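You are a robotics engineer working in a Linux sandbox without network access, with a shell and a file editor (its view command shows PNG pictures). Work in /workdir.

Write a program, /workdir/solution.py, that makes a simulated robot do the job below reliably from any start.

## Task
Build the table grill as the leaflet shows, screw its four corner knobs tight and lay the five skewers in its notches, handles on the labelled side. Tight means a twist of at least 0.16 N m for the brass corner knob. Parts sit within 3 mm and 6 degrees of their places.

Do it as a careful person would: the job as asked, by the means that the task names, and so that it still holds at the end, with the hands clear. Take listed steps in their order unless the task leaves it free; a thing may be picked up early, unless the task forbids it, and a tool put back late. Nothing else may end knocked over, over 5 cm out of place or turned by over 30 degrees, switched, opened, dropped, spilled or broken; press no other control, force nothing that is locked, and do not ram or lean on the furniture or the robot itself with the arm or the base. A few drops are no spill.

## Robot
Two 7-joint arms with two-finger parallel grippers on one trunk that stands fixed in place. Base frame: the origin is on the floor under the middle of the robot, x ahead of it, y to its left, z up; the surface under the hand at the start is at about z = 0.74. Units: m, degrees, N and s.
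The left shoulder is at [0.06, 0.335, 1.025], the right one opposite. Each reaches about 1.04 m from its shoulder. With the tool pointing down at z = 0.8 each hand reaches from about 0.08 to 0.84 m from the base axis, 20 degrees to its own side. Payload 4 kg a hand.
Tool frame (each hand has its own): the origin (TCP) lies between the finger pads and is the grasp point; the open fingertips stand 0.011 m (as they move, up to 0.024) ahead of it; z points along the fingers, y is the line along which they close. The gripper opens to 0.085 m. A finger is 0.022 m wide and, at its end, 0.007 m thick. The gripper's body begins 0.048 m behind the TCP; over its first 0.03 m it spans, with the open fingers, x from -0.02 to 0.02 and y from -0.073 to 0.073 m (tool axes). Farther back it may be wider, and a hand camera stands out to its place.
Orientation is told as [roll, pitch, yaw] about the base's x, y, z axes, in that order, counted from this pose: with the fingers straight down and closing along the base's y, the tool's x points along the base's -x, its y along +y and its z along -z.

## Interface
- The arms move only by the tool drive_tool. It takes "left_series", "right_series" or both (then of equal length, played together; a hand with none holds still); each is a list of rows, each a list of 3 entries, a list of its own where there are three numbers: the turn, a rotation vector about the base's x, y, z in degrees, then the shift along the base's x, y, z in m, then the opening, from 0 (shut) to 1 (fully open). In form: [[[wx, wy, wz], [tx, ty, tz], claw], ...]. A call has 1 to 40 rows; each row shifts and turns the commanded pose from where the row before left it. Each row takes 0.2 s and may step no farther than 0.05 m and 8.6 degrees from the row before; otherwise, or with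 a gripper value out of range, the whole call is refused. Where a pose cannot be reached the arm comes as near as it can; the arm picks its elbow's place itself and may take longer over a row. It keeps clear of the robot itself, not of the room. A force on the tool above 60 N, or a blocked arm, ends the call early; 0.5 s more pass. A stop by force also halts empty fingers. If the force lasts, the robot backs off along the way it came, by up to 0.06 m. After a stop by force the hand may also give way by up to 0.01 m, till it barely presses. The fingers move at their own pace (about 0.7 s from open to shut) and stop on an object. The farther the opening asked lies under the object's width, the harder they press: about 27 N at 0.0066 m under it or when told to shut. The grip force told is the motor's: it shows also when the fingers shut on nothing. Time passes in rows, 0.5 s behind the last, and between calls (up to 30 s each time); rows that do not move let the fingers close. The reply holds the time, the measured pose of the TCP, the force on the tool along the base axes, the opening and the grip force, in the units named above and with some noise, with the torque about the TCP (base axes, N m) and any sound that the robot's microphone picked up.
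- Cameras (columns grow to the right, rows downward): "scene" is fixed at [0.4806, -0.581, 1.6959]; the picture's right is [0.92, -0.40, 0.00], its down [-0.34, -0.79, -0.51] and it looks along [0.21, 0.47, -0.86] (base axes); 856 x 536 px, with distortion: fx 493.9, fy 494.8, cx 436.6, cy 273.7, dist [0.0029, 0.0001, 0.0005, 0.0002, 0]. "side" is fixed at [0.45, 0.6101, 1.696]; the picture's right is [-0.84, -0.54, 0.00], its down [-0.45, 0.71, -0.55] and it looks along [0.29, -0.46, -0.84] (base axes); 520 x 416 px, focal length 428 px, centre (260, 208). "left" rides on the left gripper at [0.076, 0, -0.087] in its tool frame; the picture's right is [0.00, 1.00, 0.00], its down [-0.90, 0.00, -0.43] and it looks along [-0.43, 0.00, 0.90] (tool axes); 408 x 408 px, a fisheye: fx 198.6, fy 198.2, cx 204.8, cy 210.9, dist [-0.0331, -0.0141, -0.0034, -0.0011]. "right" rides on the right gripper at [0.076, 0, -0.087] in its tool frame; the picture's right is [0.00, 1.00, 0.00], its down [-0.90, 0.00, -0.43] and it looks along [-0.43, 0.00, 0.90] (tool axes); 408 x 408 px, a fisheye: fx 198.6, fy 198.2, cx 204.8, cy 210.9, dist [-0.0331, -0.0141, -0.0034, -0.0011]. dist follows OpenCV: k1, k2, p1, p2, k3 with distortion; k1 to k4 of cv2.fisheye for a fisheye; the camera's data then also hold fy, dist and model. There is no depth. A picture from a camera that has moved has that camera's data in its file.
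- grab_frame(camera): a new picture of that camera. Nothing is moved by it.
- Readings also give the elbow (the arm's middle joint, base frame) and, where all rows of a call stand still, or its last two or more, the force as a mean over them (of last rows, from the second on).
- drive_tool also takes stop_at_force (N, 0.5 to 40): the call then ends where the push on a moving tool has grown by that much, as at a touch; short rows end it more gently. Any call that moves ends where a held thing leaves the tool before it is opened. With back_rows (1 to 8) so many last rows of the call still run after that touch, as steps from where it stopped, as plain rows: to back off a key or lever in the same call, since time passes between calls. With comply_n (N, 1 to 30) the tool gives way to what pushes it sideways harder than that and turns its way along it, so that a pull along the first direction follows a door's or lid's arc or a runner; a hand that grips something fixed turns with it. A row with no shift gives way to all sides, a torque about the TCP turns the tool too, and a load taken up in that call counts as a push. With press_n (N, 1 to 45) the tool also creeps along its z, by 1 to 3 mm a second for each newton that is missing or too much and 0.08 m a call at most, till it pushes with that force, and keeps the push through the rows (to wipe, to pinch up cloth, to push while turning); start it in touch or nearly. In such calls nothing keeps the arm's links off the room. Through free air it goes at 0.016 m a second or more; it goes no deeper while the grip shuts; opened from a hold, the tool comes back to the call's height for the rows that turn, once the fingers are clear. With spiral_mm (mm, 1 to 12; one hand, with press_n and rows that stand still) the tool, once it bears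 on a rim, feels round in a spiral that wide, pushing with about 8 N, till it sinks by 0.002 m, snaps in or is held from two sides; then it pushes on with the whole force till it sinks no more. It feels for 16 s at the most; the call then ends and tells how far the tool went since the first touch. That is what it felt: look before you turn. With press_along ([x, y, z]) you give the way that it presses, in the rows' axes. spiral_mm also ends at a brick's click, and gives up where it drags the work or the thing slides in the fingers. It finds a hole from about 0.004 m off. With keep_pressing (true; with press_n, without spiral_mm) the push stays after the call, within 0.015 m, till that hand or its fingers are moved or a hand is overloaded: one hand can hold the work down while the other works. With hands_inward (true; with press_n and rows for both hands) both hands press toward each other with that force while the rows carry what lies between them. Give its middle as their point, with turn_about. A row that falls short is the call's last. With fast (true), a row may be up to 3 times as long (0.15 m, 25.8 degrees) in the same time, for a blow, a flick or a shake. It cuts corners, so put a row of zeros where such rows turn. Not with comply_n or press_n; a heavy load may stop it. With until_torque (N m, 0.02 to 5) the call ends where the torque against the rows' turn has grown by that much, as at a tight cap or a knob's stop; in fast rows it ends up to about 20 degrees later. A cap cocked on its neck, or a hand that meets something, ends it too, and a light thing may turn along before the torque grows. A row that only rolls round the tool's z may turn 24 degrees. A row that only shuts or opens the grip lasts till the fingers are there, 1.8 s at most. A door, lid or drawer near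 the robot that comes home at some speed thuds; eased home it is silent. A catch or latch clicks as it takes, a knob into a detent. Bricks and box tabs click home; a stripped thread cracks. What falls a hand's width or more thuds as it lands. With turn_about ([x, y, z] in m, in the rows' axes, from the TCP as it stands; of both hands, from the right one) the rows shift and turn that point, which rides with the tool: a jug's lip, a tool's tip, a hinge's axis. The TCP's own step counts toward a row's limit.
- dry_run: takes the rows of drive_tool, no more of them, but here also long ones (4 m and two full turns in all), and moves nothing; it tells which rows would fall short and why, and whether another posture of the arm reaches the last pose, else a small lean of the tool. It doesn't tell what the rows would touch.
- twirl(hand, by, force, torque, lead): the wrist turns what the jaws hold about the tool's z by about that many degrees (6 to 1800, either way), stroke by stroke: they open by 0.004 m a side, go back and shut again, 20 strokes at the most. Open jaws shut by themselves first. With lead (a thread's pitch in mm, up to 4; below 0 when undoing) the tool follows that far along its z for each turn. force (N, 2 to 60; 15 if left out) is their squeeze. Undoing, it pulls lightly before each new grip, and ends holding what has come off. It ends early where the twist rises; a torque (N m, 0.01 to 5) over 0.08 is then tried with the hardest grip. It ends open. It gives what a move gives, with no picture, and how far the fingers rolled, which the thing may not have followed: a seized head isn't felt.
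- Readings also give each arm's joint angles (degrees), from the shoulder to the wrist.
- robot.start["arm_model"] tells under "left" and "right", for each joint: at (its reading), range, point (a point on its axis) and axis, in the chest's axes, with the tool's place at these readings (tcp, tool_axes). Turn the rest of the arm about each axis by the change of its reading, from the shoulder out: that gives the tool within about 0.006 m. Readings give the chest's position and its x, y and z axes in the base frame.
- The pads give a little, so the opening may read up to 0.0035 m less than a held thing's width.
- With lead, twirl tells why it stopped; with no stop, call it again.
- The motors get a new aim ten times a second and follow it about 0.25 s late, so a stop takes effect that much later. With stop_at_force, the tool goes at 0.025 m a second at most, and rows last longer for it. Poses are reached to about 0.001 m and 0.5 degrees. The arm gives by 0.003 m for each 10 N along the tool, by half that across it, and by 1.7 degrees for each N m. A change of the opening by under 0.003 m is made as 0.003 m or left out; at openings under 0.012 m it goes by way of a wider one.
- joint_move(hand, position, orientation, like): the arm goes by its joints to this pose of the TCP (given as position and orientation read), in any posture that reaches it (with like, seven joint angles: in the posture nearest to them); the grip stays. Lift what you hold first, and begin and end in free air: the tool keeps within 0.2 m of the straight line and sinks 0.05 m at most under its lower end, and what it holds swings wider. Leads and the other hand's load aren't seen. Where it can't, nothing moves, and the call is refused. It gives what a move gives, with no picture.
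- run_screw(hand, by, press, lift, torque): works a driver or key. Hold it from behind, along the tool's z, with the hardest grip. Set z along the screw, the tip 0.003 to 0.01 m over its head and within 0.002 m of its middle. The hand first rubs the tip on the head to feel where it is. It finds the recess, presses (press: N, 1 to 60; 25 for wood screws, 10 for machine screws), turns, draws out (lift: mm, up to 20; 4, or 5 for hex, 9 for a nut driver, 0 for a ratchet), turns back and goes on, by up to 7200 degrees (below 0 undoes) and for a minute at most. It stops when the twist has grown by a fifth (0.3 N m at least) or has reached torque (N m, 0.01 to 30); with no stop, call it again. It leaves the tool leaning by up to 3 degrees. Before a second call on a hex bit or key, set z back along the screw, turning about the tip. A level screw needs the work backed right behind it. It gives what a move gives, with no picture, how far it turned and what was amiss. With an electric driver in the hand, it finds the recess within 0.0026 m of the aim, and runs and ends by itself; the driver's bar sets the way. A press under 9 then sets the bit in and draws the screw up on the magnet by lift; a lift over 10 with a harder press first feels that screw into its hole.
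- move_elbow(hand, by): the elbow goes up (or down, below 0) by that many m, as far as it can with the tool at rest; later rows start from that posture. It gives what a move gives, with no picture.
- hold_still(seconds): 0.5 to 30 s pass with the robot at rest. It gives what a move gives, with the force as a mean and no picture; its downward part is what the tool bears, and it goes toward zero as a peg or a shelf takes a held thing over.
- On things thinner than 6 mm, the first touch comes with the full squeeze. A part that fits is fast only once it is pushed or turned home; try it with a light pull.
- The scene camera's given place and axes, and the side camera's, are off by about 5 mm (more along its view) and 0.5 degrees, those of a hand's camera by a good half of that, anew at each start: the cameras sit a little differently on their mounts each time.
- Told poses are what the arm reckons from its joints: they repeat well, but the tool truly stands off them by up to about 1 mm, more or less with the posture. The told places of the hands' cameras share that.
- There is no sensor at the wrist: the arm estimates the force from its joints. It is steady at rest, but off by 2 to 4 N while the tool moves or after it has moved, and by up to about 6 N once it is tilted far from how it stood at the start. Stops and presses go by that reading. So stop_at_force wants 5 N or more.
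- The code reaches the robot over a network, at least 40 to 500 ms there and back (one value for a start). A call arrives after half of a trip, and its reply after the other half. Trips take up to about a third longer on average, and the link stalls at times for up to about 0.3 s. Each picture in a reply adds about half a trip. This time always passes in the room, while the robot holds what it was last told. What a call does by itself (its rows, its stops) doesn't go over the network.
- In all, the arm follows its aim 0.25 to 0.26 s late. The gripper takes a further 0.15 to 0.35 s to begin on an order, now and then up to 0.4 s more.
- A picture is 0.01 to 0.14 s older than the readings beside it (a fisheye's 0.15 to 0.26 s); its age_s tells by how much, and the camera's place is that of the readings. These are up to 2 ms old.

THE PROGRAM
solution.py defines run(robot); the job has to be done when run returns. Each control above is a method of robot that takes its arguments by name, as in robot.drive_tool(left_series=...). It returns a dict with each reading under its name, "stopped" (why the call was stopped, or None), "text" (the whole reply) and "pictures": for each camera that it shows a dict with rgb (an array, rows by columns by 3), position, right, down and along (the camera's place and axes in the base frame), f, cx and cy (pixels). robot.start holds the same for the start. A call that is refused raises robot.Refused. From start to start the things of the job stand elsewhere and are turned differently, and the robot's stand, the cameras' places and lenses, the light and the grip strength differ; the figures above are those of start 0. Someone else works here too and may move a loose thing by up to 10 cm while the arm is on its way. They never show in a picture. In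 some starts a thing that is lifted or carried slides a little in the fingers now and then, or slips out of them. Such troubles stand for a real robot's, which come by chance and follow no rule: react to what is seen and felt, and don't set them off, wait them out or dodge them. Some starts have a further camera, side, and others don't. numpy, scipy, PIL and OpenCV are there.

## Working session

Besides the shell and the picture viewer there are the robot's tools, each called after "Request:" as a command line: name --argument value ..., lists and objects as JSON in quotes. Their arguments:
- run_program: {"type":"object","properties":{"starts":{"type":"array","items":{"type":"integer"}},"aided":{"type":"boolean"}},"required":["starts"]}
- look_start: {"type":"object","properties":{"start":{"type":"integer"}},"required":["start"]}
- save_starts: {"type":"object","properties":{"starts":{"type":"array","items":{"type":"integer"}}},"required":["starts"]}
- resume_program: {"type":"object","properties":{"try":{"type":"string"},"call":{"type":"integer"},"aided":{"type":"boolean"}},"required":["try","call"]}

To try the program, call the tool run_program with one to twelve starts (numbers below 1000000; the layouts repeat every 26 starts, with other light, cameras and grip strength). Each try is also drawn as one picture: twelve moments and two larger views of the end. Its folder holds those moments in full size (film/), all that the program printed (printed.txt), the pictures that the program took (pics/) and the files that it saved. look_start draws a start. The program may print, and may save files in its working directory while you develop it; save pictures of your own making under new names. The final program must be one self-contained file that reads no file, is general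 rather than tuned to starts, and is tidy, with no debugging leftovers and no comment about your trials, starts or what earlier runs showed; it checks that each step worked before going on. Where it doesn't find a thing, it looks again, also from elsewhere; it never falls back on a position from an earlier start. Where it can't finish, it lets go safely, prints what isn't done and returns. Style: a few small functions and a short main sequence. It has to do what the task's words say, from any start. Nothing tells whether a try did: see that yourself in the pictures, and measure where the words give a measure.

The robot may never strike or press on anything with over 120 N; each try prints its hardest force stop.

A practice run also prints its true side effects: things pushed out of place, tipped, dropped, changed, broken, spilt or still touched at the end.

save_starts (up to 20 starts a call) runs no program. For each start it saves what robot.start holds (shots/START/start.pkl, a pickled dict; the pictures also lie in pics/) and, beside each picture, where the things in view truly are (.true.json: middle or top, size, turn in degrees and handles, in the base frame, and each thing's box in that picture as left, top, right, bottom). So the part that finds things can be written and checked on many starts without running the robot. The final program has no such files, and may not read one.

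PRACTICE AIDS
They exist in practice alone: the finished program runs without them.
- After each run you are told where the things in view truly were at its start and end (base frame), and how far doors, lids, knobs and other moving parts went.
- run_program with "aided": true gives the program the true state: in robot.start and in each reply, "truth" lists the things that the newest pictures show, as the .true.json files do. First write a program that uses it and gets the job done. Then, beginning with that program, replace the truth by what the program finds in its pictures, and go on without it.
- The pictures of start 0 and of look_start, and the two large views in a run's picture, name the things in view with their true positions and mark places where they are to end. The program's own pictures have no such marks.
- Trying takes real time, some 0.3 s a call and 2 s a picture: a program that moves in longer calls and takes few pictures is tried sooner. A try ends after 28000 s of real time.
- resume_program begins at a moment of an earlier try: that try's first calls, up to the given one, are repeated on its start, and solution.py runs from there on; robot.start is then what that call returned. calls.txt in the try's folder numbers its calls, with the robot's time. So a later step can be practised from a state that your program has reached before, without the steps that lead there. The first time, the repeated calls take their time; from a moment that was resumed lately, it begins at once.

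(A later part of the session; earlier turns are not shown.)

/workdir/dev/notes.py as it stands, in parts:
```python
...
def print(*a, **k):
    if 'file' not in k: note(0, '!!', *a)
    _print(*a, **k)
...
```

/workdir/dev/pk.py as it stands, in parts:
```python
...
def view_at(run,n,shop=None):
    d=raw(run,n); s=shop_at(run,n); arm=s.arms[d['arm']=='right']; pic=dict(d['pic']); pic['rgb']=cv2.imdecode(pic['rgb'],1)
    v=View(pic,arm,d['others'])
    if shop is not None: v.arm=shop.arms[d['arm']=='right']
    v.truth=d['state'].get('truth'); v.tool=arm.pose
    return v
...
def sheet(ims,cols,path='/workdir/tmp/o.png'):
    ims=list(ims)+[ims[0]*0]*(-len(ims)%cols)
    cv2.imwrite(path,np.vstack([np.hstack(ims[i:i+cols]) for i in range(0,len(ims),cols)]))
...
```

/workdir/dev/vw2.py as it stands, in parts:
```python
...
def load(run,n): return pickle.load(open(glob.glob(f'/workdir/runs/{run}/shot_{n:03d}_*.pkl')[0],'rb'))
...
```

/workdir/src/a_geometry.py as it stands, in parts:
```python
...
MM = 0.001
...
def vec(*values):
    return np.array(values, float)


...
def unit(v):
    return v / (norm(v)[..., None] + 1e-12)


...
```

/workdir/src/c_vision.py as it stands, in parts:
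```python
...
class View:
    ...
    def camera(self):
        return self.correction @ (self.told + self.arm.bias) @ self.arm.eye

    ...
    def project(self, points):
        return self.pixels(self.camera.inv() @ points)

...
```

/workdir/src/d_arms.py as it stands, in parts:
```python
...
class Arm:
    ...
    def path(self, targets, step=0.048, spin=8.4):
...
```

```bash
cd /workdir && grep -v "travel\|found" runs/020_start18/log.txt | sed -n '/plan long/,$p' | grep -v " pan 0\." | cut -c1-220
```

```text
  74 c 24 p20 plan long wall right 4.4 True [669. 195. 777.] lean 44 slant 0
 104 c 25 p22   refined 0.50 0.46 0.67 long wall [669. 194. 777.] err [-0.8 -0.7 -0.6] yaw -0.1 tilt 0.1/0.0
 104 c 25 p22 plan long wall right 4.4 True [669. 194. 777.] lean 44 slant 0
 108 c 25 p23   refined 0.64 0.52 0.66 long wall [669. 194. 778.] err [-0.9 -1.  -0.4] yaw -0.1 tilt 0.2/0.0
 116 c 25 p23 stuck right stopped in row 34 (right hand): the arm was blocked; the commanded pose is now the measured one [0.636, 0.1942, 0.7914] [10.0, 7.2, -126.2] [46.1, 83.4, 21.2, 2.2, -12.3, 86.0, 7.9] [-1.2, 6.9, 
 116 c 25 p23 !! 116 s: the right arm stopped short: stopped in row 34 (right hand): the arm was blocked; the commanded pose is now the measured one
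 119 c 25 p23 plan long wall right 4.4 True [669. 194. 778.] lean 44 slant 0
 126 c 26 p25   refined 0.49 0.47 0.72 long wall [673. 195. 777.] err [-0.5 -0.4 -1. ] yaw -0.0 tilt 0.6/0.0
 126 c 26 p25 plan long wall right 4.4 True [673. 195. 777.] lean 44 slant 0
 130 c 26 p25   elbow right [0.13, 0.0499, 1.191]
 133 c 27 p26   refined 0.69 0.49 0.77 long wall [673. 194. 777.] err [-0.5 -0.5 -0.9] yaw -0.0 tilt 0.6/0.0
 141 c 27 p26   gap 0.002 short [-0.5  0.5  0.2 -0.1 -0.  -0.1]
 156 c 28 p28   slid [-3.  -0.5  3.   0.1  0.   0. ] 0.61
 156 c 28 p28   held long wall [769. -15. 915.] err [-0.6  0.3  0.8] yaw -0.3 tilt 0.1/0.0
 156 c 28 p28   line up 0.097 [ 0.7 -0.7  2.8 -0.   0.1 -0.1]
 160 c 29 p30   slid [ 1.8  0.5 -0.9  0.8  0.2  0.5] 0.62
 160 c 29 p30   held long wall [768. -16. 911.] err [-1.1 -0.   1.2] yaw -0.4 tilt 1.1/0.0
 160 c 29 p30   line up 0.097 [-0.4  0.1 -0.8 -1.1  0.2 -0.2]
 169 c 29 p32   slid [-1.1 -0.5 -0.5 -0.3 -0.3 -0.2] 0.61
 169 c 29 p32   held long wall [768. -14. 890.] err [-1.1  0.7  1. ] yaw 0.4 tilt 1.6/1.0
 169 c 29 p32   line up 0.075 [1.3 1.4 0.1 1.6 0.1 0.6]
 174 c 30 p34   slid [-0.2 -0.7 -0.3 -0.1  0.   0.1] 0.61
 174 c 30 p34   held long wall [768. -16. 890.] err [-0.6  0.7  0.6] yaw 0.1 tilt 0.3/0.0
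 174 c 30 p34   line up 0.075 [-1.1  0.2 -0.4 -0.   0.3  0.3]
 178 c 31 p36   slid [ 0.5 -0.3 -0.7 -0.1  0.1  0. ] 0.59
 178 c 31 p36   held long wall [768. -16. 890.] err [-0.5  0.1  0.3] yaw -0.5 tilt 0.3/0.0
 178 c 31 p36   line up 0.075 [-0.6  0.2  0.3  0.3  0.  -0.4]
 189 c 32 p38   slid [ 0.3 -0.5  0.9 -0.2  0.1  0.1] 0.61
 189 c 32 p38   held long wall [768. -16. 883.] err [-0.7  0.1  0.5] yaw 0.1 tilt 0.1/0.0
 189 c 32 p38   feet [68.7 68.2] [-0.3  0.3  2.5  0.1 -0.1  0.2] [-2.7, 1.8, -1.7]
 194 c 32 p40   slid [-0.2 -0.4 -0.7 -0.2 -0.  -0.1] 0.62
 194 c 32 p40   held long wall [768. -14. 891.] err [-0.6  1.   0.6] yaw -0.5 tilt 0.4/1.0
 194 c 32 p40   line up 0.075 [ 1.4  0.1  0.6 -0.1 -0.3 -0.4]
 197 c 33 p42   slid [ 0.2 -0.6  0.7 -0.2  0.  -0. ] 0.62
 197 c 33 p42   held long wall [769. -16. 890.] err [-0.3  0.2  0.3] yaw 0.0 tilt 0.1/0.0
 197 c 33 p42   line up 0.075 [-0.3 -0.3  0.3 -0.1 -0.   0.2]
 208 c 34 p44   slid [-0.2 -0.7  0.1 -0.3  0.3  0.2] 0.62
 208 c 34 p44   held long wall [769. -16. 882.] err [-0.5  0.2  0.9] yaw -0.1 tilt 0.5/0.0
 208 c 34 p44   feet [65.9 68. ] [-0.7 -0.1  0.9 -0.2  0.5  0.1] [2.7, 2.2, 0.4]
 227 c 35 p47   refined 0.54 0.51 0.86 long wall [769. -15. 816.] err [-0.3 -0.5  1.2] yaw -0.1 tilt 0.2/0.0
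 227 c 35 p47 misfit long wall 0.56
 227 c 36 p47 plan long wall left 0.4 True [670. 246. 777.] lean 11 slant 0
 239 c 36 p49   refined 0.59 0.51 0.72 long wall [669. 246. 779.] err [-1.4 -1.2  0.9] yaw -0.2 tilt 0.2/0.0
 239 c 37 p49 plan long wall left 0.4 True [669. 246. 779.] lean 11 slant 0
 243 c 37 p50   refined 0.62 0.54 0.75 long wall [669. 246. 779.] err [-1.2 -1.2  1.1] yaw -0.1 tilt 0.6/0.0
 251 c 37 p50   gap 0.002 short [-0.3  0.   0.6 -0.4 -0.1 -0. ]
 264 c 38 p52   slid [-0.9 -0.5 -0.6  0.5  0.2  0. ] 0.62
 264 c 38 p52   held long wall [638. -16. 912.] err [-0.8 -0.1  0.7] yaw -0.3 tilt 0.3/0.0
 264 c 38 p52   line up 0.097 [ 0.3 -1.1 -0.3 -0.3  0.1 -0.3]
 272 c 39 p54   slid [ 0.1 -0.5  0.4  0.4 -0.1 -0.1] 0.62
 272 c 39 p54   held long wall [639. -15. 890.] err [-1.1 -0.2  1.5] yaw -0.3 tilt 0.3/0.0
 272 c 39 p54   line up 0.075 [-0.6 -0.1  0.5 -0.2  0.2 -0.4]
 283 c 40 p56   slid [ 0.  -0.4 -0.3  0.4  0.1 -0. ] 0.60
 283 c 40 p56   held long wall [639. -16. 881.] err [-0.9 -0.2  1.5] yaw -0.3 tilt 0.3/0.0
 283 c 40 p56   feet [65.8 67.1] [ 0.4 -0.2  0.5 -0.1  0.3 -0.3] [0.2, 1.2, -1.9]
 302 c 41 p59   refined 0.11 0.48 0.78 long wall [639. -16. 816.] err [-0.9 -0.1  1.5] yaw -0.1 tilt 0.2/0.0
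 302 c 41 p59 misfit long wall 0.67
 302 c 41 p59 plan skewer right 0.3 True [ 604. -403.  763.] lean 0 slant 0
 311 c 41 p61   refined 0.81 0.85 0.00 skewer [ 699. -403.  762.] err [-1.2 -0.3  1.9] yaw 0.0 tilt 0.8/0.0
 311 c 41 p61 plan skewer right 0.3 True [ 604. -403.  763.] lean 0 slant 0
 315 c 41 p62   refined 0.93 0.87 0.00 skewer [ 699. -404.  761.] err [-1.  -0.9  1.1] yaw -0.3 tilt 0.6/0.0
 323 c 41 p62   gap 0.0148 short [-0.3  0.1 -0.2 -0.1 -0.   0.2]
 335 c 43 p64   slid [-0.5 -0.7  0.9  0.   0.4 -0. ] 0.64
 335 c 43 p64   held skewer [684.  72. 860.] err [-0.5 -1.1  1.3] yaw -0.1 tilt 0.5/0.0
 335 c 43 p64   line up 0.02 [-0.6 -0.1 -0.2  0.3  0.4 -0.1]
 351 c 44 p67   refined 0.48 0.59 0.00 skewer [684.  73. 843.] err [-1.  -0.   1.4] yaw 0.6 tilt 0.4/0.0
 351 c 44 p67 misfit skewer 1.15
 351 c 44 p67 plan skewer left 0.0 True [589.  72. 843.] lean 0 slant 0
 362 c 44 p69   refined 0.27 0.38 0.00 skewer [683.  73. 843.] err [-1.5  0.5  1.3] yaw 1.2 tilt 0.2/0.0
 362 c 44 p69 misfit skewer 1.11
 362 c 44 p69 plan skewer left 0.0 True [588.  72. 843.] lean 0 slant 0
 366 c 45 p70   refined 0.77 0.47 0.00 skewer [684.  72. 845.] err [-1.3 -1.   2.5] yaw 0.0 tilt 0.5/0.0
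 374 c 45 p70   gap 0.0148 short [ 0.1  0.2  0.3 -0.1 -0.1  0.1]
 384 c 46 p72   slid [-0.3 -0.6 -2.8 -0.   2.8 -0. ] 0.60
 384 c 46 p72   held skewer [682.  72. 854.] err [-1.9 -0.8 -3.5] yaw 0.3 tilt 2.5/0.0
 384 c 46 p72   line up 0.02 [-1.2  0.2 -6.  -0.   2.5  0.4]
 388 c 46 p74   slid [ 0.8  0.1 -0.4  0.  -1.4 -0.5] 0.56
 388 c 46 p74   held skewer [683.  72. 862.] err [-2.  -0.9 -2.4] yaw -0.2 tilt 1.4/2.0
 388 c 46 p74   line up 0.02 [-0.3  0.2  1.1  0.1 -1.4 -0.1]
 393 c 47 p76   slid [-0.3 -0.2  0.3  0.   0.1 -0. ] 0.56
 393 c 47 p76   held skewer [683.  73. 861.] err [-1.5 -1.4 -1.9] yaw -0.3 tilt 0.3/1.0
 393 c 47 p76   line up 0.02 [ 0.2  0.7  0.6  0.3 -0.   0.8]
 410 c 48 p79   refined 0.75 0.65 0.00 skewer [684.  71. 843.] err [-0.7 -1.6  1.1] yaw -0.4 tilt 0.3/0.0
 410 c 48 p79 misfit skewer 1.04
 410 c 48 p79 plan skewer left 0.0 True [589.  72. 843.] lean 0 slant 0
 415 c 49 p81   refined 0.72 0.77 0.00 skewer [683.  71. 846.] err [-1.7 -1.6  3.7] yaw -0.2 tilt 1.1/0.0
 415 c 49 p81 misfit skewer 2.07
 415 c 49 p81 plan skewer left 0.0 True [588.  72. 844.] lean 0 slant 0
 419 c 49 p82   refined 0.71 0.75 0.00 skewer [683.  72. 845.] err [-1.7 -1.4  3.3] yaw -0.0 tilt 0.8/0.0
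 427 c 49 p82   gap 0.0148 short [ 0.3  0.2  0.2  0.  -0.2 -0.1]
 437 c 50 p84   slid [-2.3 -0.  -1.5 -0.   3.  -0.3] 0.69
 437 c 50 p84   held skewer [684.  71. 855.] err [-0.6 -1.3 -1.7] yaw -0.8 tilt 3.0/1.0
 437 c 50 p84   line up 0.02 [ 1.  -1.2 -5.2  0.   3.  -0.7]
 442 c 50 p86   slid [-0.  -0.   0.9 -0.   0.1 -0.3] 0.66
 442 c 50 p86   held skewer [684.  72. 861.] err [-0.8 -0.9 -0.7] yaw -0.2 tilt 0.1/2.0
 442 c 50 p86   line up 0.02 [ 0.7  0.2  0.8 -0.1 -0.1 -0.1]
 458 c 51 p89   refined 0.63 0.68 0.00 skewer [684.  71. 843.] err [-1.5 -1.9  0.7] yaw -0.4 tilt 0.2/0.0
 458 c 51 p89 misfit skewer 0.89
 458 c 51 p89 plan skewer right 0.2 True [ 603. -360.  761.] lean 0 slant 0
 467 c 52 p91   refined 0.55 0.53 0.00 skewer [ 699. -359.  759.] err [-0.9  0.5 -1.2] yaw 0.1 tilt 0.8/0.0
 467 c 52 p91 plan skewer right 0.2 True [ 604. -359.  760.] lean 0 slant 0
 470 c 52 p92   refined 0.81 0.63 0.00 skewer [ 699. -359.  759.] err [-0.9  0.5 -1.4] yaw 0.0 tilt 0.9/0.0
 479 c 52 p92   gap 0.0148 short [ 0.2  0.7 -0.1 -0.2 -0.   0.2]
 491 c 53 p94   slid [-2.1 -0.2  0.2 -0.   4.5 -0.2] 0.56
 491 c 53 p94   held skewer [684.  27. 854.] err [-0.7 -0.7 -8.4] yaw -0.6 tilt 4.5/1.0
 491 c 53 p94   line up 0.02 [ 0.6 -1.2 -6.9  0.4  4.4 -0.7]
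 496 c 54 p96   slid [ 0.5 -0.4  0.6  0.  -0.5 -0.4] 0.62
 496 c 54 p96   held skewer [683.  29. 862.] err [-0.7 -0.3 -6.9] yaw -0.0 tilt 0.4/5.0
 496 c 54 p96   line up 0.02 [-0.5  0.3  1.6  0.1 -0.4 -0.1]
 500 c 54 p98   slid [-0.1 -0.3 -0.1  0.  -2.6 -0.3] 0.63
 500 c 54 p98   held skewer [684.  28. 865.] err [ 0.2 -0.6 -3.1] yaw 0.1 tilt 2.8/5.0
 500 c 54 p98   line up 0.02 [ 0.3 -0.1  4.4 -0.1 -2.8  0. ]
 516 c 55 p101   refined 0.71 0.63 0.00 skewer [683.  28. 845.] err [-1.6 -0.6  2.5] yaw -0.1 tilt 0.4/0.0
 516 c 55 p101 misfit skewer 1.61
 516 c 55 p101 plan skewer left 0.1 True [588.  29. 844.] lean 0 slant 0
 527 c 56 p103   refined 0.21 0.39 0.00 skewer [683.  30. 847.] err [-1.7  0.9  4.6] yaw 0.8 tilt 1.7/0.0
 527 c 56 p103 misfit skewer 2.42
 527 c 56 p103 plan skewer left 0.1 True [588.  29. 844.] lean 0 slant 0
 531 c 57 p104   refined 0.85 0.53 0.00 skewer [684.  28. 848.] err [-1.3 -1.2  6.2] yaw -0.1 tilt 2.4/0.0
 538 c 57 p104   gap 0.0148 short [ 0.1  0.1 -0.4  0.3 -0.2 -0.1]
 548 c 58 p106   slid [-2.3 -0.3  0.2  0.   3.9 -0.1] 0.68
 548 c 58 p106   held skewer [684.  28. 857.] err [ 0.8 -0.8  1.7] yaw -0.2 tilt 3.7/2.0
 548 c 58 p106   line up 0.02 [ 0.6  0.1 -3.8  0.   3.7 -0.1]
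 553 c 58 p108   slid [-0.4  0.1 -0.5 -0.   1.6 -0.3] 0.56
 553 c 58 p108   held skewer [682.  28. 858.] err [ 0.3 -0.8 -1.6] yaw 0.3 tilt 1.3/2.0
 553 c 58 p108   line up 0.02 [-1.   0.1 -2.1 -0.3  1.3  0.3]
 558 c 59 p110   slid [-0.3 -0.5  0.9 -0.  -0.2 -0. ] 0.53
 558 c 59 p110   held skewer [684.  28. 862.] err [ 0.7 -1.4  0. ] yaw 0.1 tilt 0.3/3.0
 558 c 59 p110   line up 0.02 [ 0.4 -0.4  1.5 -0.2 -0.3  0.2]
 574 c 60 p113   refined 0.67 0.68 0.00 skewer [683.  28. 844.] err [-1.3 -1.3  2.1] yaw -0.2 tilt 1.0/0.0
 574 c 60 p113 misfit skewer 1.42
 574 c 60 p113 plan skewer left 0.1 True [588.  28. 842.] lean 0 slant 0
 580 c 61 p115   refined 0.83 0.51 0.00 skewer [682.  28. 846.] err [-1.5 -1.   4. ] yaw 0.1 tilt 2.0/0.0
 580 c 61 p115 misfit skewer 2.21
 580 c 61 p115 plan skewer left 0.1 True [588.  28. 843.] lean 0 slant 0
 584 c 61 p116   refined 0.85 0.63 0.00 skewer [682.  28. 846.] err [-1.5 -1.   4. ] yaw 0.1 tilt 2.0/0.0
 591 c 61 p116   gap 0.0148 short [-0.4  0.7 -0.  -0.2  0.3  0. ]
 601 c 62 p118   slid [-2.  -0.6  1.   0.   2.5  0. ] 0.52
 601 c 62 p118   held skewer [685.  28. 860.] err [-0.4 -1.5  1.6] yaw 0.4 tilt 2.1/2.0
 601 c 62 p118   line up 0.02 [ 1.3 -0.4 -0.9 -0.3  2.1 -0.5]
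 606 c 63 p120   slid [-0.1 -0.7  0.9  0.   0.4  0. ] 0.52
 606 c 63 p120   held skewer [684.  28. 860.] err [-0.8 -1.1  1.7] yaw -0.0 tilt 0.6/1.0
 606 c 63 p120   line up 0.02 [ 1.   0.  -0.8  0.   0.6  0.1]
 610 c 63 p122   slid [-0.8 -0.7 -1.2  0.   3.1 -0. ] 0.55
 610 c 63 p122   held skewer [683.  28. 854.] err [-1.3 -1.5 -3.9] yaw -0.1 tilt 3.5/1.0
 610 c 63 p122   line up 0.02 [-0.7 -0.3 -6.4  0.2  3.5  0. ]
 626 c 64 p125   refined 0.67 0.62 0.00 skewer [683.  28. 842.] err [-1.1 -1.4 -0.2] yaw -0.1 tilt 0.5/0.0
 626 c 64 p125 misfit skewer 0.53
 626 c 64 p125 plan skewer right 0.2 True [ 604. -272.  759.] lean 0 slant 0
 636 c 65 p127   refined 0.64 0.57 0.00 skewer [ 698. -270.  758.] err [-2.4  0.5 -1.8] yaw -0.1 tilt 0.5/0.0
 636 c 65 p127 plan skewer right 0.2 True [ 603. -270.  759.] lean 0 slant 0
 639 c 65 p128   refined 0.89 0.68 0.00 skewer [ 698. -271.  758.] err [-1.7  0.1 -2.1] yaw -0.3 tilt 0.6/0.0
 647 c 65 p128   gap 0.0148 short [-0.2 -0.6  1.   0.2  0.2  0.1]
 659 c 66 p130   slid [-2.1 -0.6 -0.1  0.   5.2 -0.2] 0.58
 659 c 66 p130   held skewer [684. -17. 853.] err [-1.3 -1.  -9.9] yaw -0.3 tilt 4.7/1.0
 659 c 66 p130   line up 0.02 [-0.  -1.6 -7.4 -0.2  4.7 -0.3]
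 665 c 67 p132   slid [ 0.4  0.1  0.5  0.   4.  -0.5] 0.57
 665 c 67 p132   held skewer [681. -16. 854.] err [ -2.8  -0.7 -15. ] yaw -0.3 tilt 4.6/5.0
 665 c 67 p132   line up 0.02 [-2.4 -0.5 -6.5 -0.1  4.6 -0.4]
 670 c 67 p134   slid [-0.2 -0.3  1.   0.  -1.4 -0.6] 0.54
 670 c 67 p134   held skewer [685. -16. 864.] err [ -1.3  -0.1 -12.5] yaw -0.3 tilt 1.7/10.0
 670 c 67 p134   line up 0.02 [ 1.  -0.8  4.   0.6 -1.6 -0.3]
 688 c 68 p137   refined 0.49 0.53 0.00 skewer [685. -15. 842.] err [-1.1 -0.1 -0.2] yaw -0.2 tilt 1.0/0.0
 688 c 68 p137 misfit skewer 0.60
 688 c 68 p137 plan skewer left 3.5 True [810. 141. 747.] lean 36 slant 0
 698 c 68 p139   refined 0.79 0.56 0.00 skewer [827.  49. 745.] err [ 0.8 -1.2  0.5] yaw 0.6 tilt 1.1/2.0
 698 c 68 p139 plan skewer left 3.3 True [809. 142. 747.] lean 36 slant 0
 701 c 69 p140   refined 0.91 0.67 0.00 skewer [826.  49. 746.] err [-0.2 -0.5  0.5] yaw -0.3 tilt 1.2/2.0
 710 c 69 p140   gap 0.0148 short [-0.8 -0.   0.7 -0.3  0.2  0.2]
 716 c 69 p140   elbow left [0.1021, -0.03, 1.2379]
 726 c 70 p142   slid [ 0.2 -1.3 -1.7  0.  -0.3  0.5] 0.69
 726 c 70 p142   held skewer [685. -59. 860.] err [-0.4 -0.9 -1.8] yaw -0.3 tilt 0.7/1.0
 726 c 70 p142   line up 0.02 [ 1.2  1.1 -0.3 -0.7 -0.3  0.7]
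 731 c 71 p144   slid [ 0.1  0.3  2.3 -0.  -0.8  0.5] 0.70
 731 c 71 p144   held skewer [683. -59. 864.] err [-0.5 -1.1  2.1] yaw -0.2 tilt 0.8/0.0
 731 c 71 p144   line up 0.02 [-0.7  0.6  3.6 -0.4 -0.7 -0.2]
 736 c 72 p146   slid [-0.6  0.   0.4 -0.  -0.3  0.5] 0.75
 736 c 72 p146   held skewer [684. -61. 863.] err [-0.6 -0.5  2.7] yaw -0.1 tilt 0.6/0.0
 736 c 72 p146   line up 0.02 [ 1.1 -0.9  2.2 -0.  -0.6 -0.1]
 753 c 73 p149   refined 0.66 0.72 0.00 skewer [682. -60. 844.] err [-0.7 -1.   2.2] yaw 0.3 tilt 0.7/0.0
 753 c 73 p149 misfit skewer 1.49
 753 c 73 p149 plan skewer right 0.1 True [587. -61. 843.] lean 0 slant 0
 763 c 73 p151   refined 0.31 0.43 0.00 skewer [683. -60. 847.] err [-0.4 -0.9  4.9] yaw 0.1 tilt 2.0/0.0
 763 c 73 p151 misfit skewer 2.54
 763 c 73 p151 plan skewer right 0.1 True [588. -60. 843.] lean 0 slant 0
 767 c 74 p152   refined 0.85 0.57 0.00 skewer [683. -59. 847.] err [-0.5 -0.   4.7] yaw 0.1 tilt 2.3/0.0
 775 c 74 p152   gap 0.0148 short [ 0.8  0.1 -0.3  0.1  0.2 -0. ]
 785 c 75 p154   slid [-1.3 -0.7  1.   0.   1.7 -0. ] 0.69
 785 c 75 p154   held skewer [685. -60. 860.] err [ 0.8 -0.9  3.1] yaw -0.0 tilt 1.3/2.0
 785 c 75 p154   line up 0.02 [ 1.2  0.  -0.4  0.1  1.3  0.1]
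 789 c 75 p156   slid [-0.3 -0.2  0.  -0.   2.2 -0.3] 0.66
 789 c 75 p156   held skewer [683. -61. 858.] err [-0.  -0.6 -0.5] yaw -0.3 tilt 2.3/1.0
 789 c 75 p156   line up 0.02 [-0.8 -0.7 -3.   0.1  2.3 -0.2]
 794 c 76 p158   slid [ 0.2  0.3 -0.2  0.  -0.1 -0.3] 0.64
 794 c 76 p158   held skewer [684. -61. 860.] err [ 0.2 -0.5 -0.4] yaw -0.4 tilt 0.3/2.0
 794 c 76 p158   line up 0.02 [ 0.5 -0.5 -0.9 -0.3 -0.1 -0.3]
 811 c 77 p161   refined 0.63 0.64 0.00 skewer [684. -60. 842.] err [-0.5 -0.1  0.3] yaw 0.5 tilt 0.3/0.0
 811 c 77 p161 misfit skewer 0.72
 811 c 78 p161 plan skewer right 5.9 False [ 725. -474.  748.] lean 12 slant 0
 816 c 78 p161   elbow right [0.412, -0.1851, 1.204]
 822 c 78 p163   refined 0.40 0.53 0.00 skewer [ 631. -466.  751.] err [-1.8  2.1  6.1] yaw -2.3 tilt 2.2/2.0
 822 c 79 p163 plan skewer right 6.3 False [ 726. -475.  748.] lean 12 slant 0
 826 c 79 p164   refined 0.66 0.58 0.00 skewer [ 632. -466.  751.] err [-1.2  1.7  5.6] yaw -1.7 tilt 1.7/2.0
 833 c 79 p164   gap 0.0148 short [-1.2  0.1  0.  -0.   0.3  0.2]
 846 c 79 p164 plan skewer right 0.9 True [ 541. -585.  750.] lean 12 slant 0
 853 c 79 p166   refined 0.81 0.63 0.00 skewer [ 623. -539.  746.] err [ 0.3 -3.3  1. ] yaw -0.8 tilt 2.2/2.0
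 853 c 79 p166 plan skewer right 0.9 True [ 541. -587.  750.] lean 12 slant 0
 856 c 80 p167   refined 0.63 0.61 0.00 skewer [ 624. -539.  746.] err [ 1.5 -2.6  0.7] yaw -1.0 tilt 2.2/2.0
 864 c 80 p167   gap 0.0153 short [-0.7  0.1 -0.1  0.1  0.   0.1]
 876 c 81 p169   slid [-0.6 -0.8  0.5 -0.  -0.   1.7] 0.59
 876 c 81 p169   held skewer [ 684. -102.  860.] err [ 0.8 -1.   0.7] yaw -0.1 tilt 0.5/0.0
 876 c 81 p169   line up 0.02 [ 0.2  2.1 -0.8  0.5  0.3  1.8]
 881 c 81 p171   slid [ 0.  -0.4  0.7  0.   0.3  1.6] 0.55
 881 c 81 p171   held skewer [ 684. -103.  860.] err [ 0.3 -0.2  1.1] yaw 0.3 tilt 0.5/0.0
 881 c 81 p171   line up 0.02 [ 0.7  0.8 -0.4 -0.   0.5  0.2]
 885 c 82 p173   slid [-0.1 -0.7 -0.   0.   0.5  1.8] 0.55
 885 c 82 p173   held skewer [ 683. -105.  859.] err [ 0.4 -0.5  0. ] yaw 0.1 tilt 0.5/0.0
 885 c 82 p173   line up 0.02 [-0.2 -0.5 -1.5  0.3  0.4  0.1]
 902 c 83 p176   refined 0.68 0.63 0.00 skewer [ 684. -104.  843.] err [ 0.5 -1.   0.8] yaw -0.2 tilt 0.1/0.0
 902 c 83 p176 misfit skewer 0.91
```

```bash
cd /workdir && cat > tmp/tr.py <<'E'
import sys,glob,pickle,numpy as np
run,key=sys.argv[1:3]; prev=[]
for f in sorted(glob.glob(f'/workdir/runs/{run}/p*.pkl')):
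    d=pickle.load(open(f,'rb'))
    for t in d['state'].get('truth') or []:
        if key in t['name']:
            v=np.r_[np.array(t['centre'])*1000,t['yaw'],t['tilt']]
            if not any(np.abs(v-p).max()<1.5 for p in prev):
                prev.append(v); print(f[-7:-4],'%.0f'%d['state']['time'],v.round().astype(int).tolist(),end='; ')
print()
E
python3 tmp/tr.py 020_start18 skewer; python3 tmp/tr.py 020_start7 skewer; for s in 0 1 4 11 7 18; do python3 -c "
import pickle;d=pickle.load(open('runs/020_start$s/p005.pkl','rb'));print($s,d['state']['left_grip_force'],d['state']['right_grip_force'])"; done;  grep -v "travel\|found" runs/020_start7/log.txt | sed -n '/slide/,$p' | grep "!!\|plan\|slide\|misfit\|gone\|stuck" | cut -c1-160 | head -70; S=2 C=3 python3 dev/pk.py 020_start18 81 82 133 134 175 176
```

```text
001 11 [826, 50, 745, -170, 2]; 001 11 [700, -271, 760, -90, 0]; 001 11 [633, -468, 745, 87, 2]; 001 11 [700, -359, 760, -90, 0]; 001 11 [700, -403, 760, -90, 0]; 063 335 [684, 73, 859, -90, 0]; 065 344 [685, 73, 842, -90, 0]; 073 388 [685, 73, 864, -90, 2]; 083 437 [685, 72, 857, -90, 1]; 085 442 [685, 73, 862, -90, 2]; 093 491 [685, 28, 862, -90, 1]; 095 496 [684, 29, 869, -90, 5]; 099 509 [685, 29, 842, -90, 0]; 105 548 [683, 29, 856, -90, 2]; 107 553 [682, 29, 860, -90, 2]; 109 558 [683, 29, 863, -90, 3]; 117 601 [685, 29, 858, -91, 2]; 129 659 [685, -16, 863, -90, 1]; 131 665 [684, -15, 869, -90, 5]; 133 670 [686, -16, 877, -90, 10]; 135 678 [686, -15, 842, -90, 0]; 141 726 [685, -59, 863, -89, 1]; 141 726 [664, 71, 844, -92, 4]; 143 731 [683, -58, 862, -90, 0]; 145 736 [685, -60, 860, -90, 0]; 147 745 [683, -59, 842, -90, 0]; 153 785 [684, -59, 857, -90, 2]; 157 794 [684, -60, 860, -90, 2]; 159 803 [685, -60, 842, -90, 0]; 165 848 [623, -536, 745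, -59, 2]; 168 876 [683, -101, 859, -88, 0]; 170 881 [684, -103, 859, -90, 0]; 174 894 [683, -103, 842, -90, 0]; 
001 12 [750, -227, 760, -90, 0]; 001 12 [750, -271, 760, -90, 0]; 001 12 [750, -315, 760, -90, 0]; 001 12 [750, -359, 760, -90, 0]; 001 12 [750, -403, 760, -90, 0]; 058 351 [707, 60, 859, -71, 1]; 060 356 [707, 61, 868, -71, 5]; 062 361 [708, 60, 866, -71, 3]; 064 372 [707, 61, 842, -71, 0]; 070 416 [723, 19, 857, -71, 3]; 072 422 [721, 19, 862, -71, 4]; 074 427 [722, 20, 866, -71, 4]; 076 437 [722, 20, 842, -71, 0]; 082 473 [736, -23, 860, -71, 5]; 084 478 [737, -22, 862, -71, 6]; 086 488 [736, -23, 842, -71, 0]; 092 528 [751, -64, 863, -71, 3]; 094 533 [750, -64, 860, -71, 1]; 098 548 [751, -64, 842, -71, 0]; 109 606 [751, -65, 868, -71, 4]; 113 621 [750, -64, 853, -70, 3]; 125 679 [753, -65, 849, -70, 5]; 125 679 [749, -61, 846, -66, 4]; 131 716 [750, -64, 858, -71, 3]; 133 721 [752, -64, 861, -71, 1]; 135 726 [751, -64, 858, -71, 1]; 137 736 [752, -64, 846, -71, 6]; 137 736 [740, -50, 845, -48, 4]; 143 775 [751, -63, 860, -70, 6]; 149 795 [750, -65, 846, -71, 13]; 149 795 [738, -49, 845, -45, 4]; 155 831 [752, -64, 857, -71, 17]; 157 837 [752, -64, 862, -71, 17]; 165 885 [751, -64, 861, -71, 14]; 167 890 [751, -63, 864, -70, 14]; 175 938 [752, -64, 860, -71, 22]; 175 938 [740, -52, 845, -50, 4]; 177 943 [751, -64, 863, -70, 22]; 181 958 [736, -50, 845, -45, 4]; 202 1079 [765, -105, 859, -70, 14]; 204 1085 [766, -105, 861, -70, 14]; 206 1094 [764, -105, 842, -71, 0]; 206 1094 [740, -54, 844, -52, 2]; 
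0 20.3 0.1
1 15.0 0.0
4 33.3 0.1
11 25.3 0.0
7 29.3 0.1
18 27.3 0.0
  85 c 25 p20 slide (np.float64(0.0), np.float64(0.0), np.float64(0.0), np.float64(0.0), np.float64(0.0), np.float64(20.0)) 2.7433044155620445
 139 c 26 p24 plan long wall left 3.5 True [720. 196. 777.] lean 45 slant 14
 151 c 27 p26 plan long wall left 3.5 True [720. 195. 778.] lean 45 slant 14
 237 c 33 p42 misfit long wall 0.53
 237 c 33 p42 plan long wall left 1.5 True [720. 246. 778.] lean 11 slant 0
 245 c 34 p44 plan long wall left 1.5 True [719. 247. 778.] lean 11 slant 0
 314 c 38 p54 misfit long wall 0.54
 314 c 38 p54 plan skewer right 0.3 True [ 655. -404.  761.] lean 0 slant 0
 325 c 39 p56 plan skewer right 0.3 True [ 655. -403.  762.] lean 0 slant 0
 382 c 42 p66 misfit skewer 0.53
 382 c 42 p66 plan skewer right 0.2 True [ 654. -359.  762.] lean 0 slant 0
 390 c 43 p68 plan skewer right 0.2 True [ 655. -358.  762.] lean 0 slant 0
 445 c 46 p78 misfit skewer 0.57
 445 c 46 p78 plan skewer right 0.2 True [ 656. -315.  762.] lean 0 slant 0
 452 c 47 p80 plan skewer right 0.2 True [ 655. -315.  762.] lean 0 slant 0
 497 c 50 p88 misfit skewer 0.78
 497 c 50 p88 plan skewer right 0.2 True [ 655. -271.  761.] lean 0 slant 0
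 504 c 50 p90 plan skewer right 0.2 True [ 655. -269.  762.] lean 0 slant 0
 557 c 54 p100 misfit skewer 1.01
 557 c 54 p100 plan skewer right 0.2 True [661. -96. 842.] lean 0 slant 0
 563 c 54 p102 gone skewer 0.14 0.18 0.00
 563 c 54 p102 !! 563 s: the skewer is not where it was
 574 c 56 p105 plan skewer right 0.2 True [ 653. -226.  763.] lean 0 slant 0
 582 c 56 p107 plan skewer right 0.2 True [ 655. -226.  761.] lean 0 slant 0
 631 c 59 p115 misfit skewer 5.29
 631 c 59 p115 plan skewer right 0.3 True [661. -96. 856.] lean 12 slant 0
 637 c 60 p117 misfit skewer 4.72
 637 c 60 p117 plan skewer right 0.2 True [661. -97. 857.] lean 12 slant 0
 687 c 63 p127 misfit skewer 4.50
 687 c 63 p127 plan skewer right 0.2 True [660. -95. 852.] lean 0 slant 0
 693 c 64 p129 misfit skewer 4.64
 693 c 64 p129 plan skewer right 0.3 True [664. -97. 853.] lean 0 slant 0
 745 c 67 p139 misfit skewer 3.11
 745 c 67 p139 plan skewer right 0.3 True [662. -96. 851.] lean 12 slant 0
 752 c 68 p141 misfit skewer 1.98
 752 c 68 p141 plan skewer right 0.3 True [662. -95. 850.] lean 12 slant 0
 804 c 72 p151 misfit skewer 3.36
 804 c 72 p151 plan skewer right 0.2 True [661. -97. 850.] lean 0 slant 0
 811 c 72 p153 misfit skewer 3.72
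 811 c 72 p153 plan skewer right 0.2 True [660. -98. 849.] lean 0 slant 0
 856 c 75 p161 misfit skewer 3.55
 856 c 75 p161 plan skewer right 0.2 True [662. -97. 850.] lean 0 slant 0
 862 c 76 p163 misfit skewer 2.35
 862 c 76 p163 plan skewer right 0.3 True [661. -97. 849.] lean 12 slant 0
 909 c 79 p171 misfit skewer 2.33
 909 c 79 p171 plan skewer right 0.3 True [661. -97. 849.] lean 12 slant 0
 916 c 79 p173 misfit skewer 2.64
 916 c 79 p173 plan skewer right 0.2 True [660. -98. 849.] lean 0 slant 0
 966 c 83 p183 misfit skewer 2.61
 966 c 83 p183 plan skewer right 0.3 True [661. -98. 850.] lean 12 slant 0
 973 c 84 p185 misfit skewer 2.00
 973 c 84 p185 plan skewer right 0.2 True [661. -98. 850.] lean 12 slant 0
1022 c 87 p193 misfit skewer 2.81
1022 c 87 p193 plan skewer right 5.1 True [716.   3. 845.] lean 24 slant 0
1029 c 87 p195 gone skewer -0.25 -0.21 0.00
1029 c 87 p195 !! 1029 s: the skewer is not where it was
1043 c 89 p198 plan skewer right 0.2 True [661. -96. 850.] lean 12 slant 0
1055 c 89 p200 plan skewer right 0.2 True [661. -95. 850.] lean 12 slant 0
1104 c 92 p208 misfit skewer 0.74
```

View /workdir/tmp/o.png

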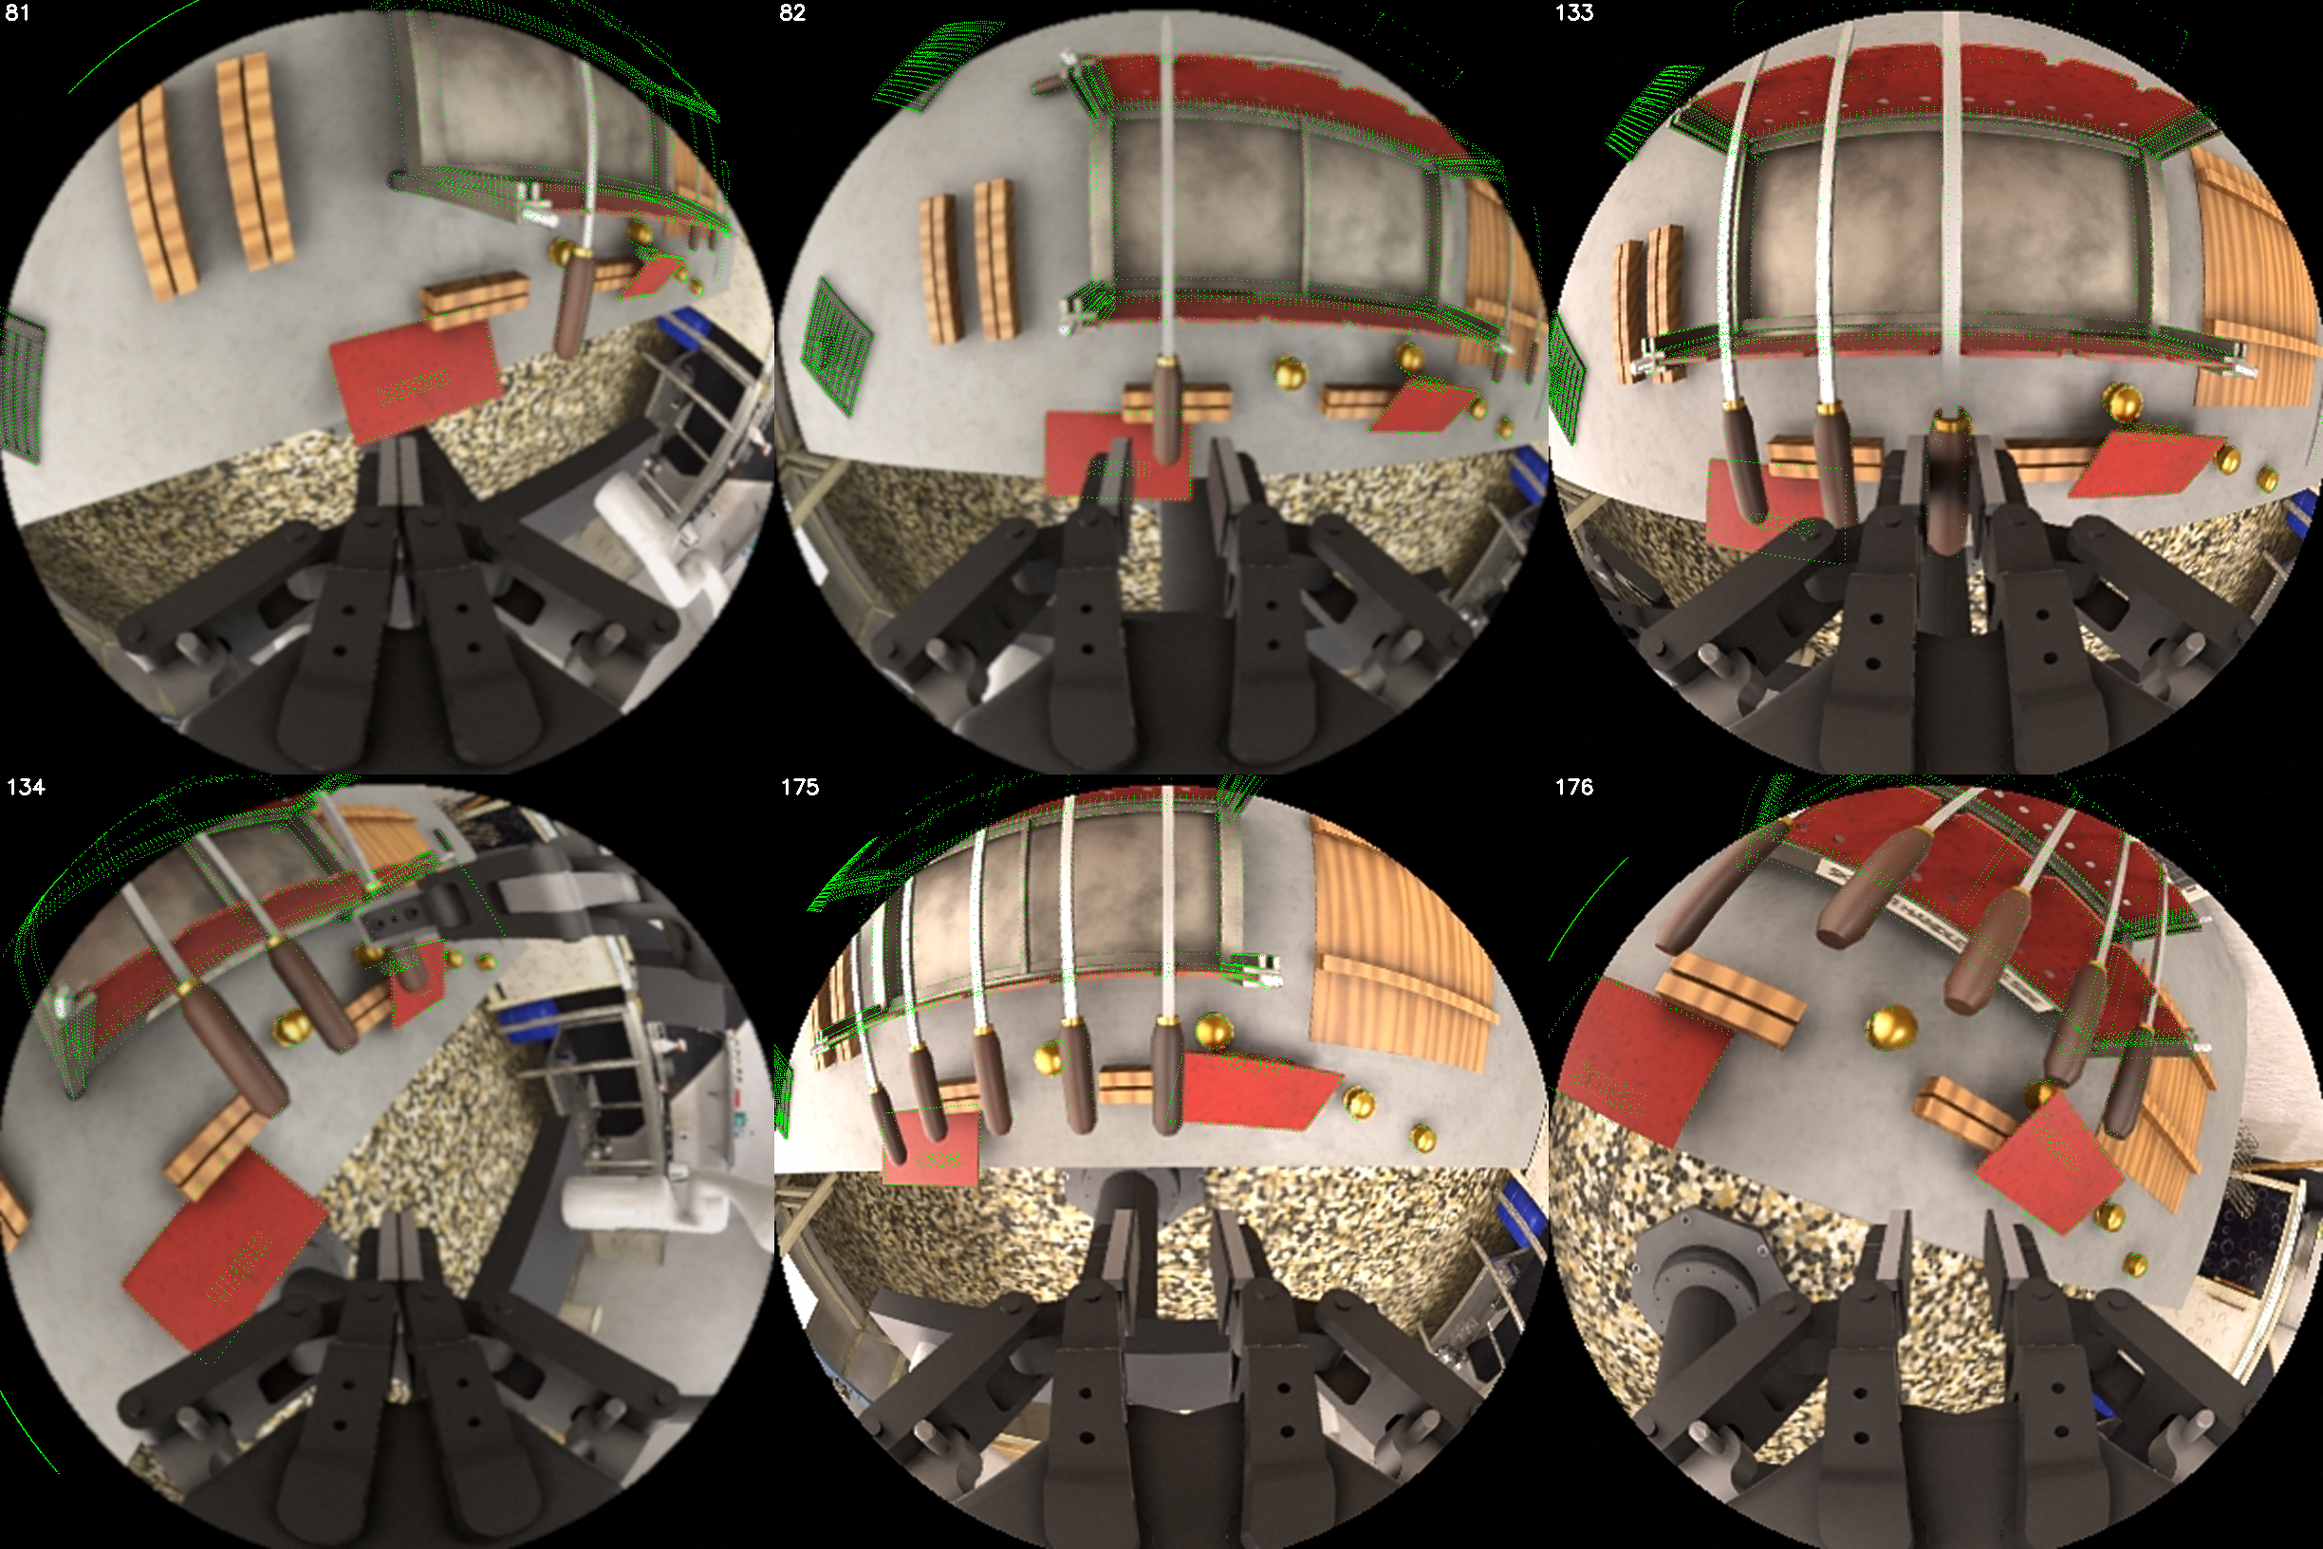

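```bash
cd /workdir && cat > tmp/r3.py <<'E'
import sys; sys.path.insert(0,'/workdir/dev')
from pk import *
def rect(v,c,ax,lu,lv,k):
    s=unit(v.camera.p-c); w=unit(np.cross(ax,s)); us=np.arange(*lu,1/k); vs=np.arange(*lv,1/k)
    P=c+MM*(us[None,:,None]*ax+vs[:,None,None]*w); u=v.project(P.reshape(-1,3)).reshape(len(vs),len(us),2).astype(np.float32)
    im=cv2.remap(np.ascontiguousarray(v.rgb[:,:,::-1]),u[...,0],u[...,1],cv2.INTER_CUBIC)
    for t in range(int(np.ceil(lu[0]/5))*5,lu[1],5): cv2.line(im,(int((t-lu[0])*k),0),(int((t-lu[0])*k),12 if t%10==0 else 5),(0,0,255) if t%50==0 else (0,255,0))
    for t in range(int(np.ceil(lv[0]/5))*5,lv[1],5): cv2.line(im,(0,int((t-lv[0])*k)),(8,int((t-lv[0])*k)),(0,255,0))
    return im
ims=[]
for run,n,c in [('020_start18',82,(685,73,842)),('020_start18',81,(685,73,842)),('020_start18',134,(685,73,842)),('020_start18',175,(683,-103,842)),('020_start18',176,(685,-15,842)),('020_start18',62,(700,-403,760)),('020_start18',61,(700,-403,760))]:
    v=view_at(run,n); ims.append(rect(v,vec(*c)*MM,X,(-130,130),(-12,12),7))
sheet(ims,1)
E
python3 tmp/r3.py
```

```text
(no output)
```

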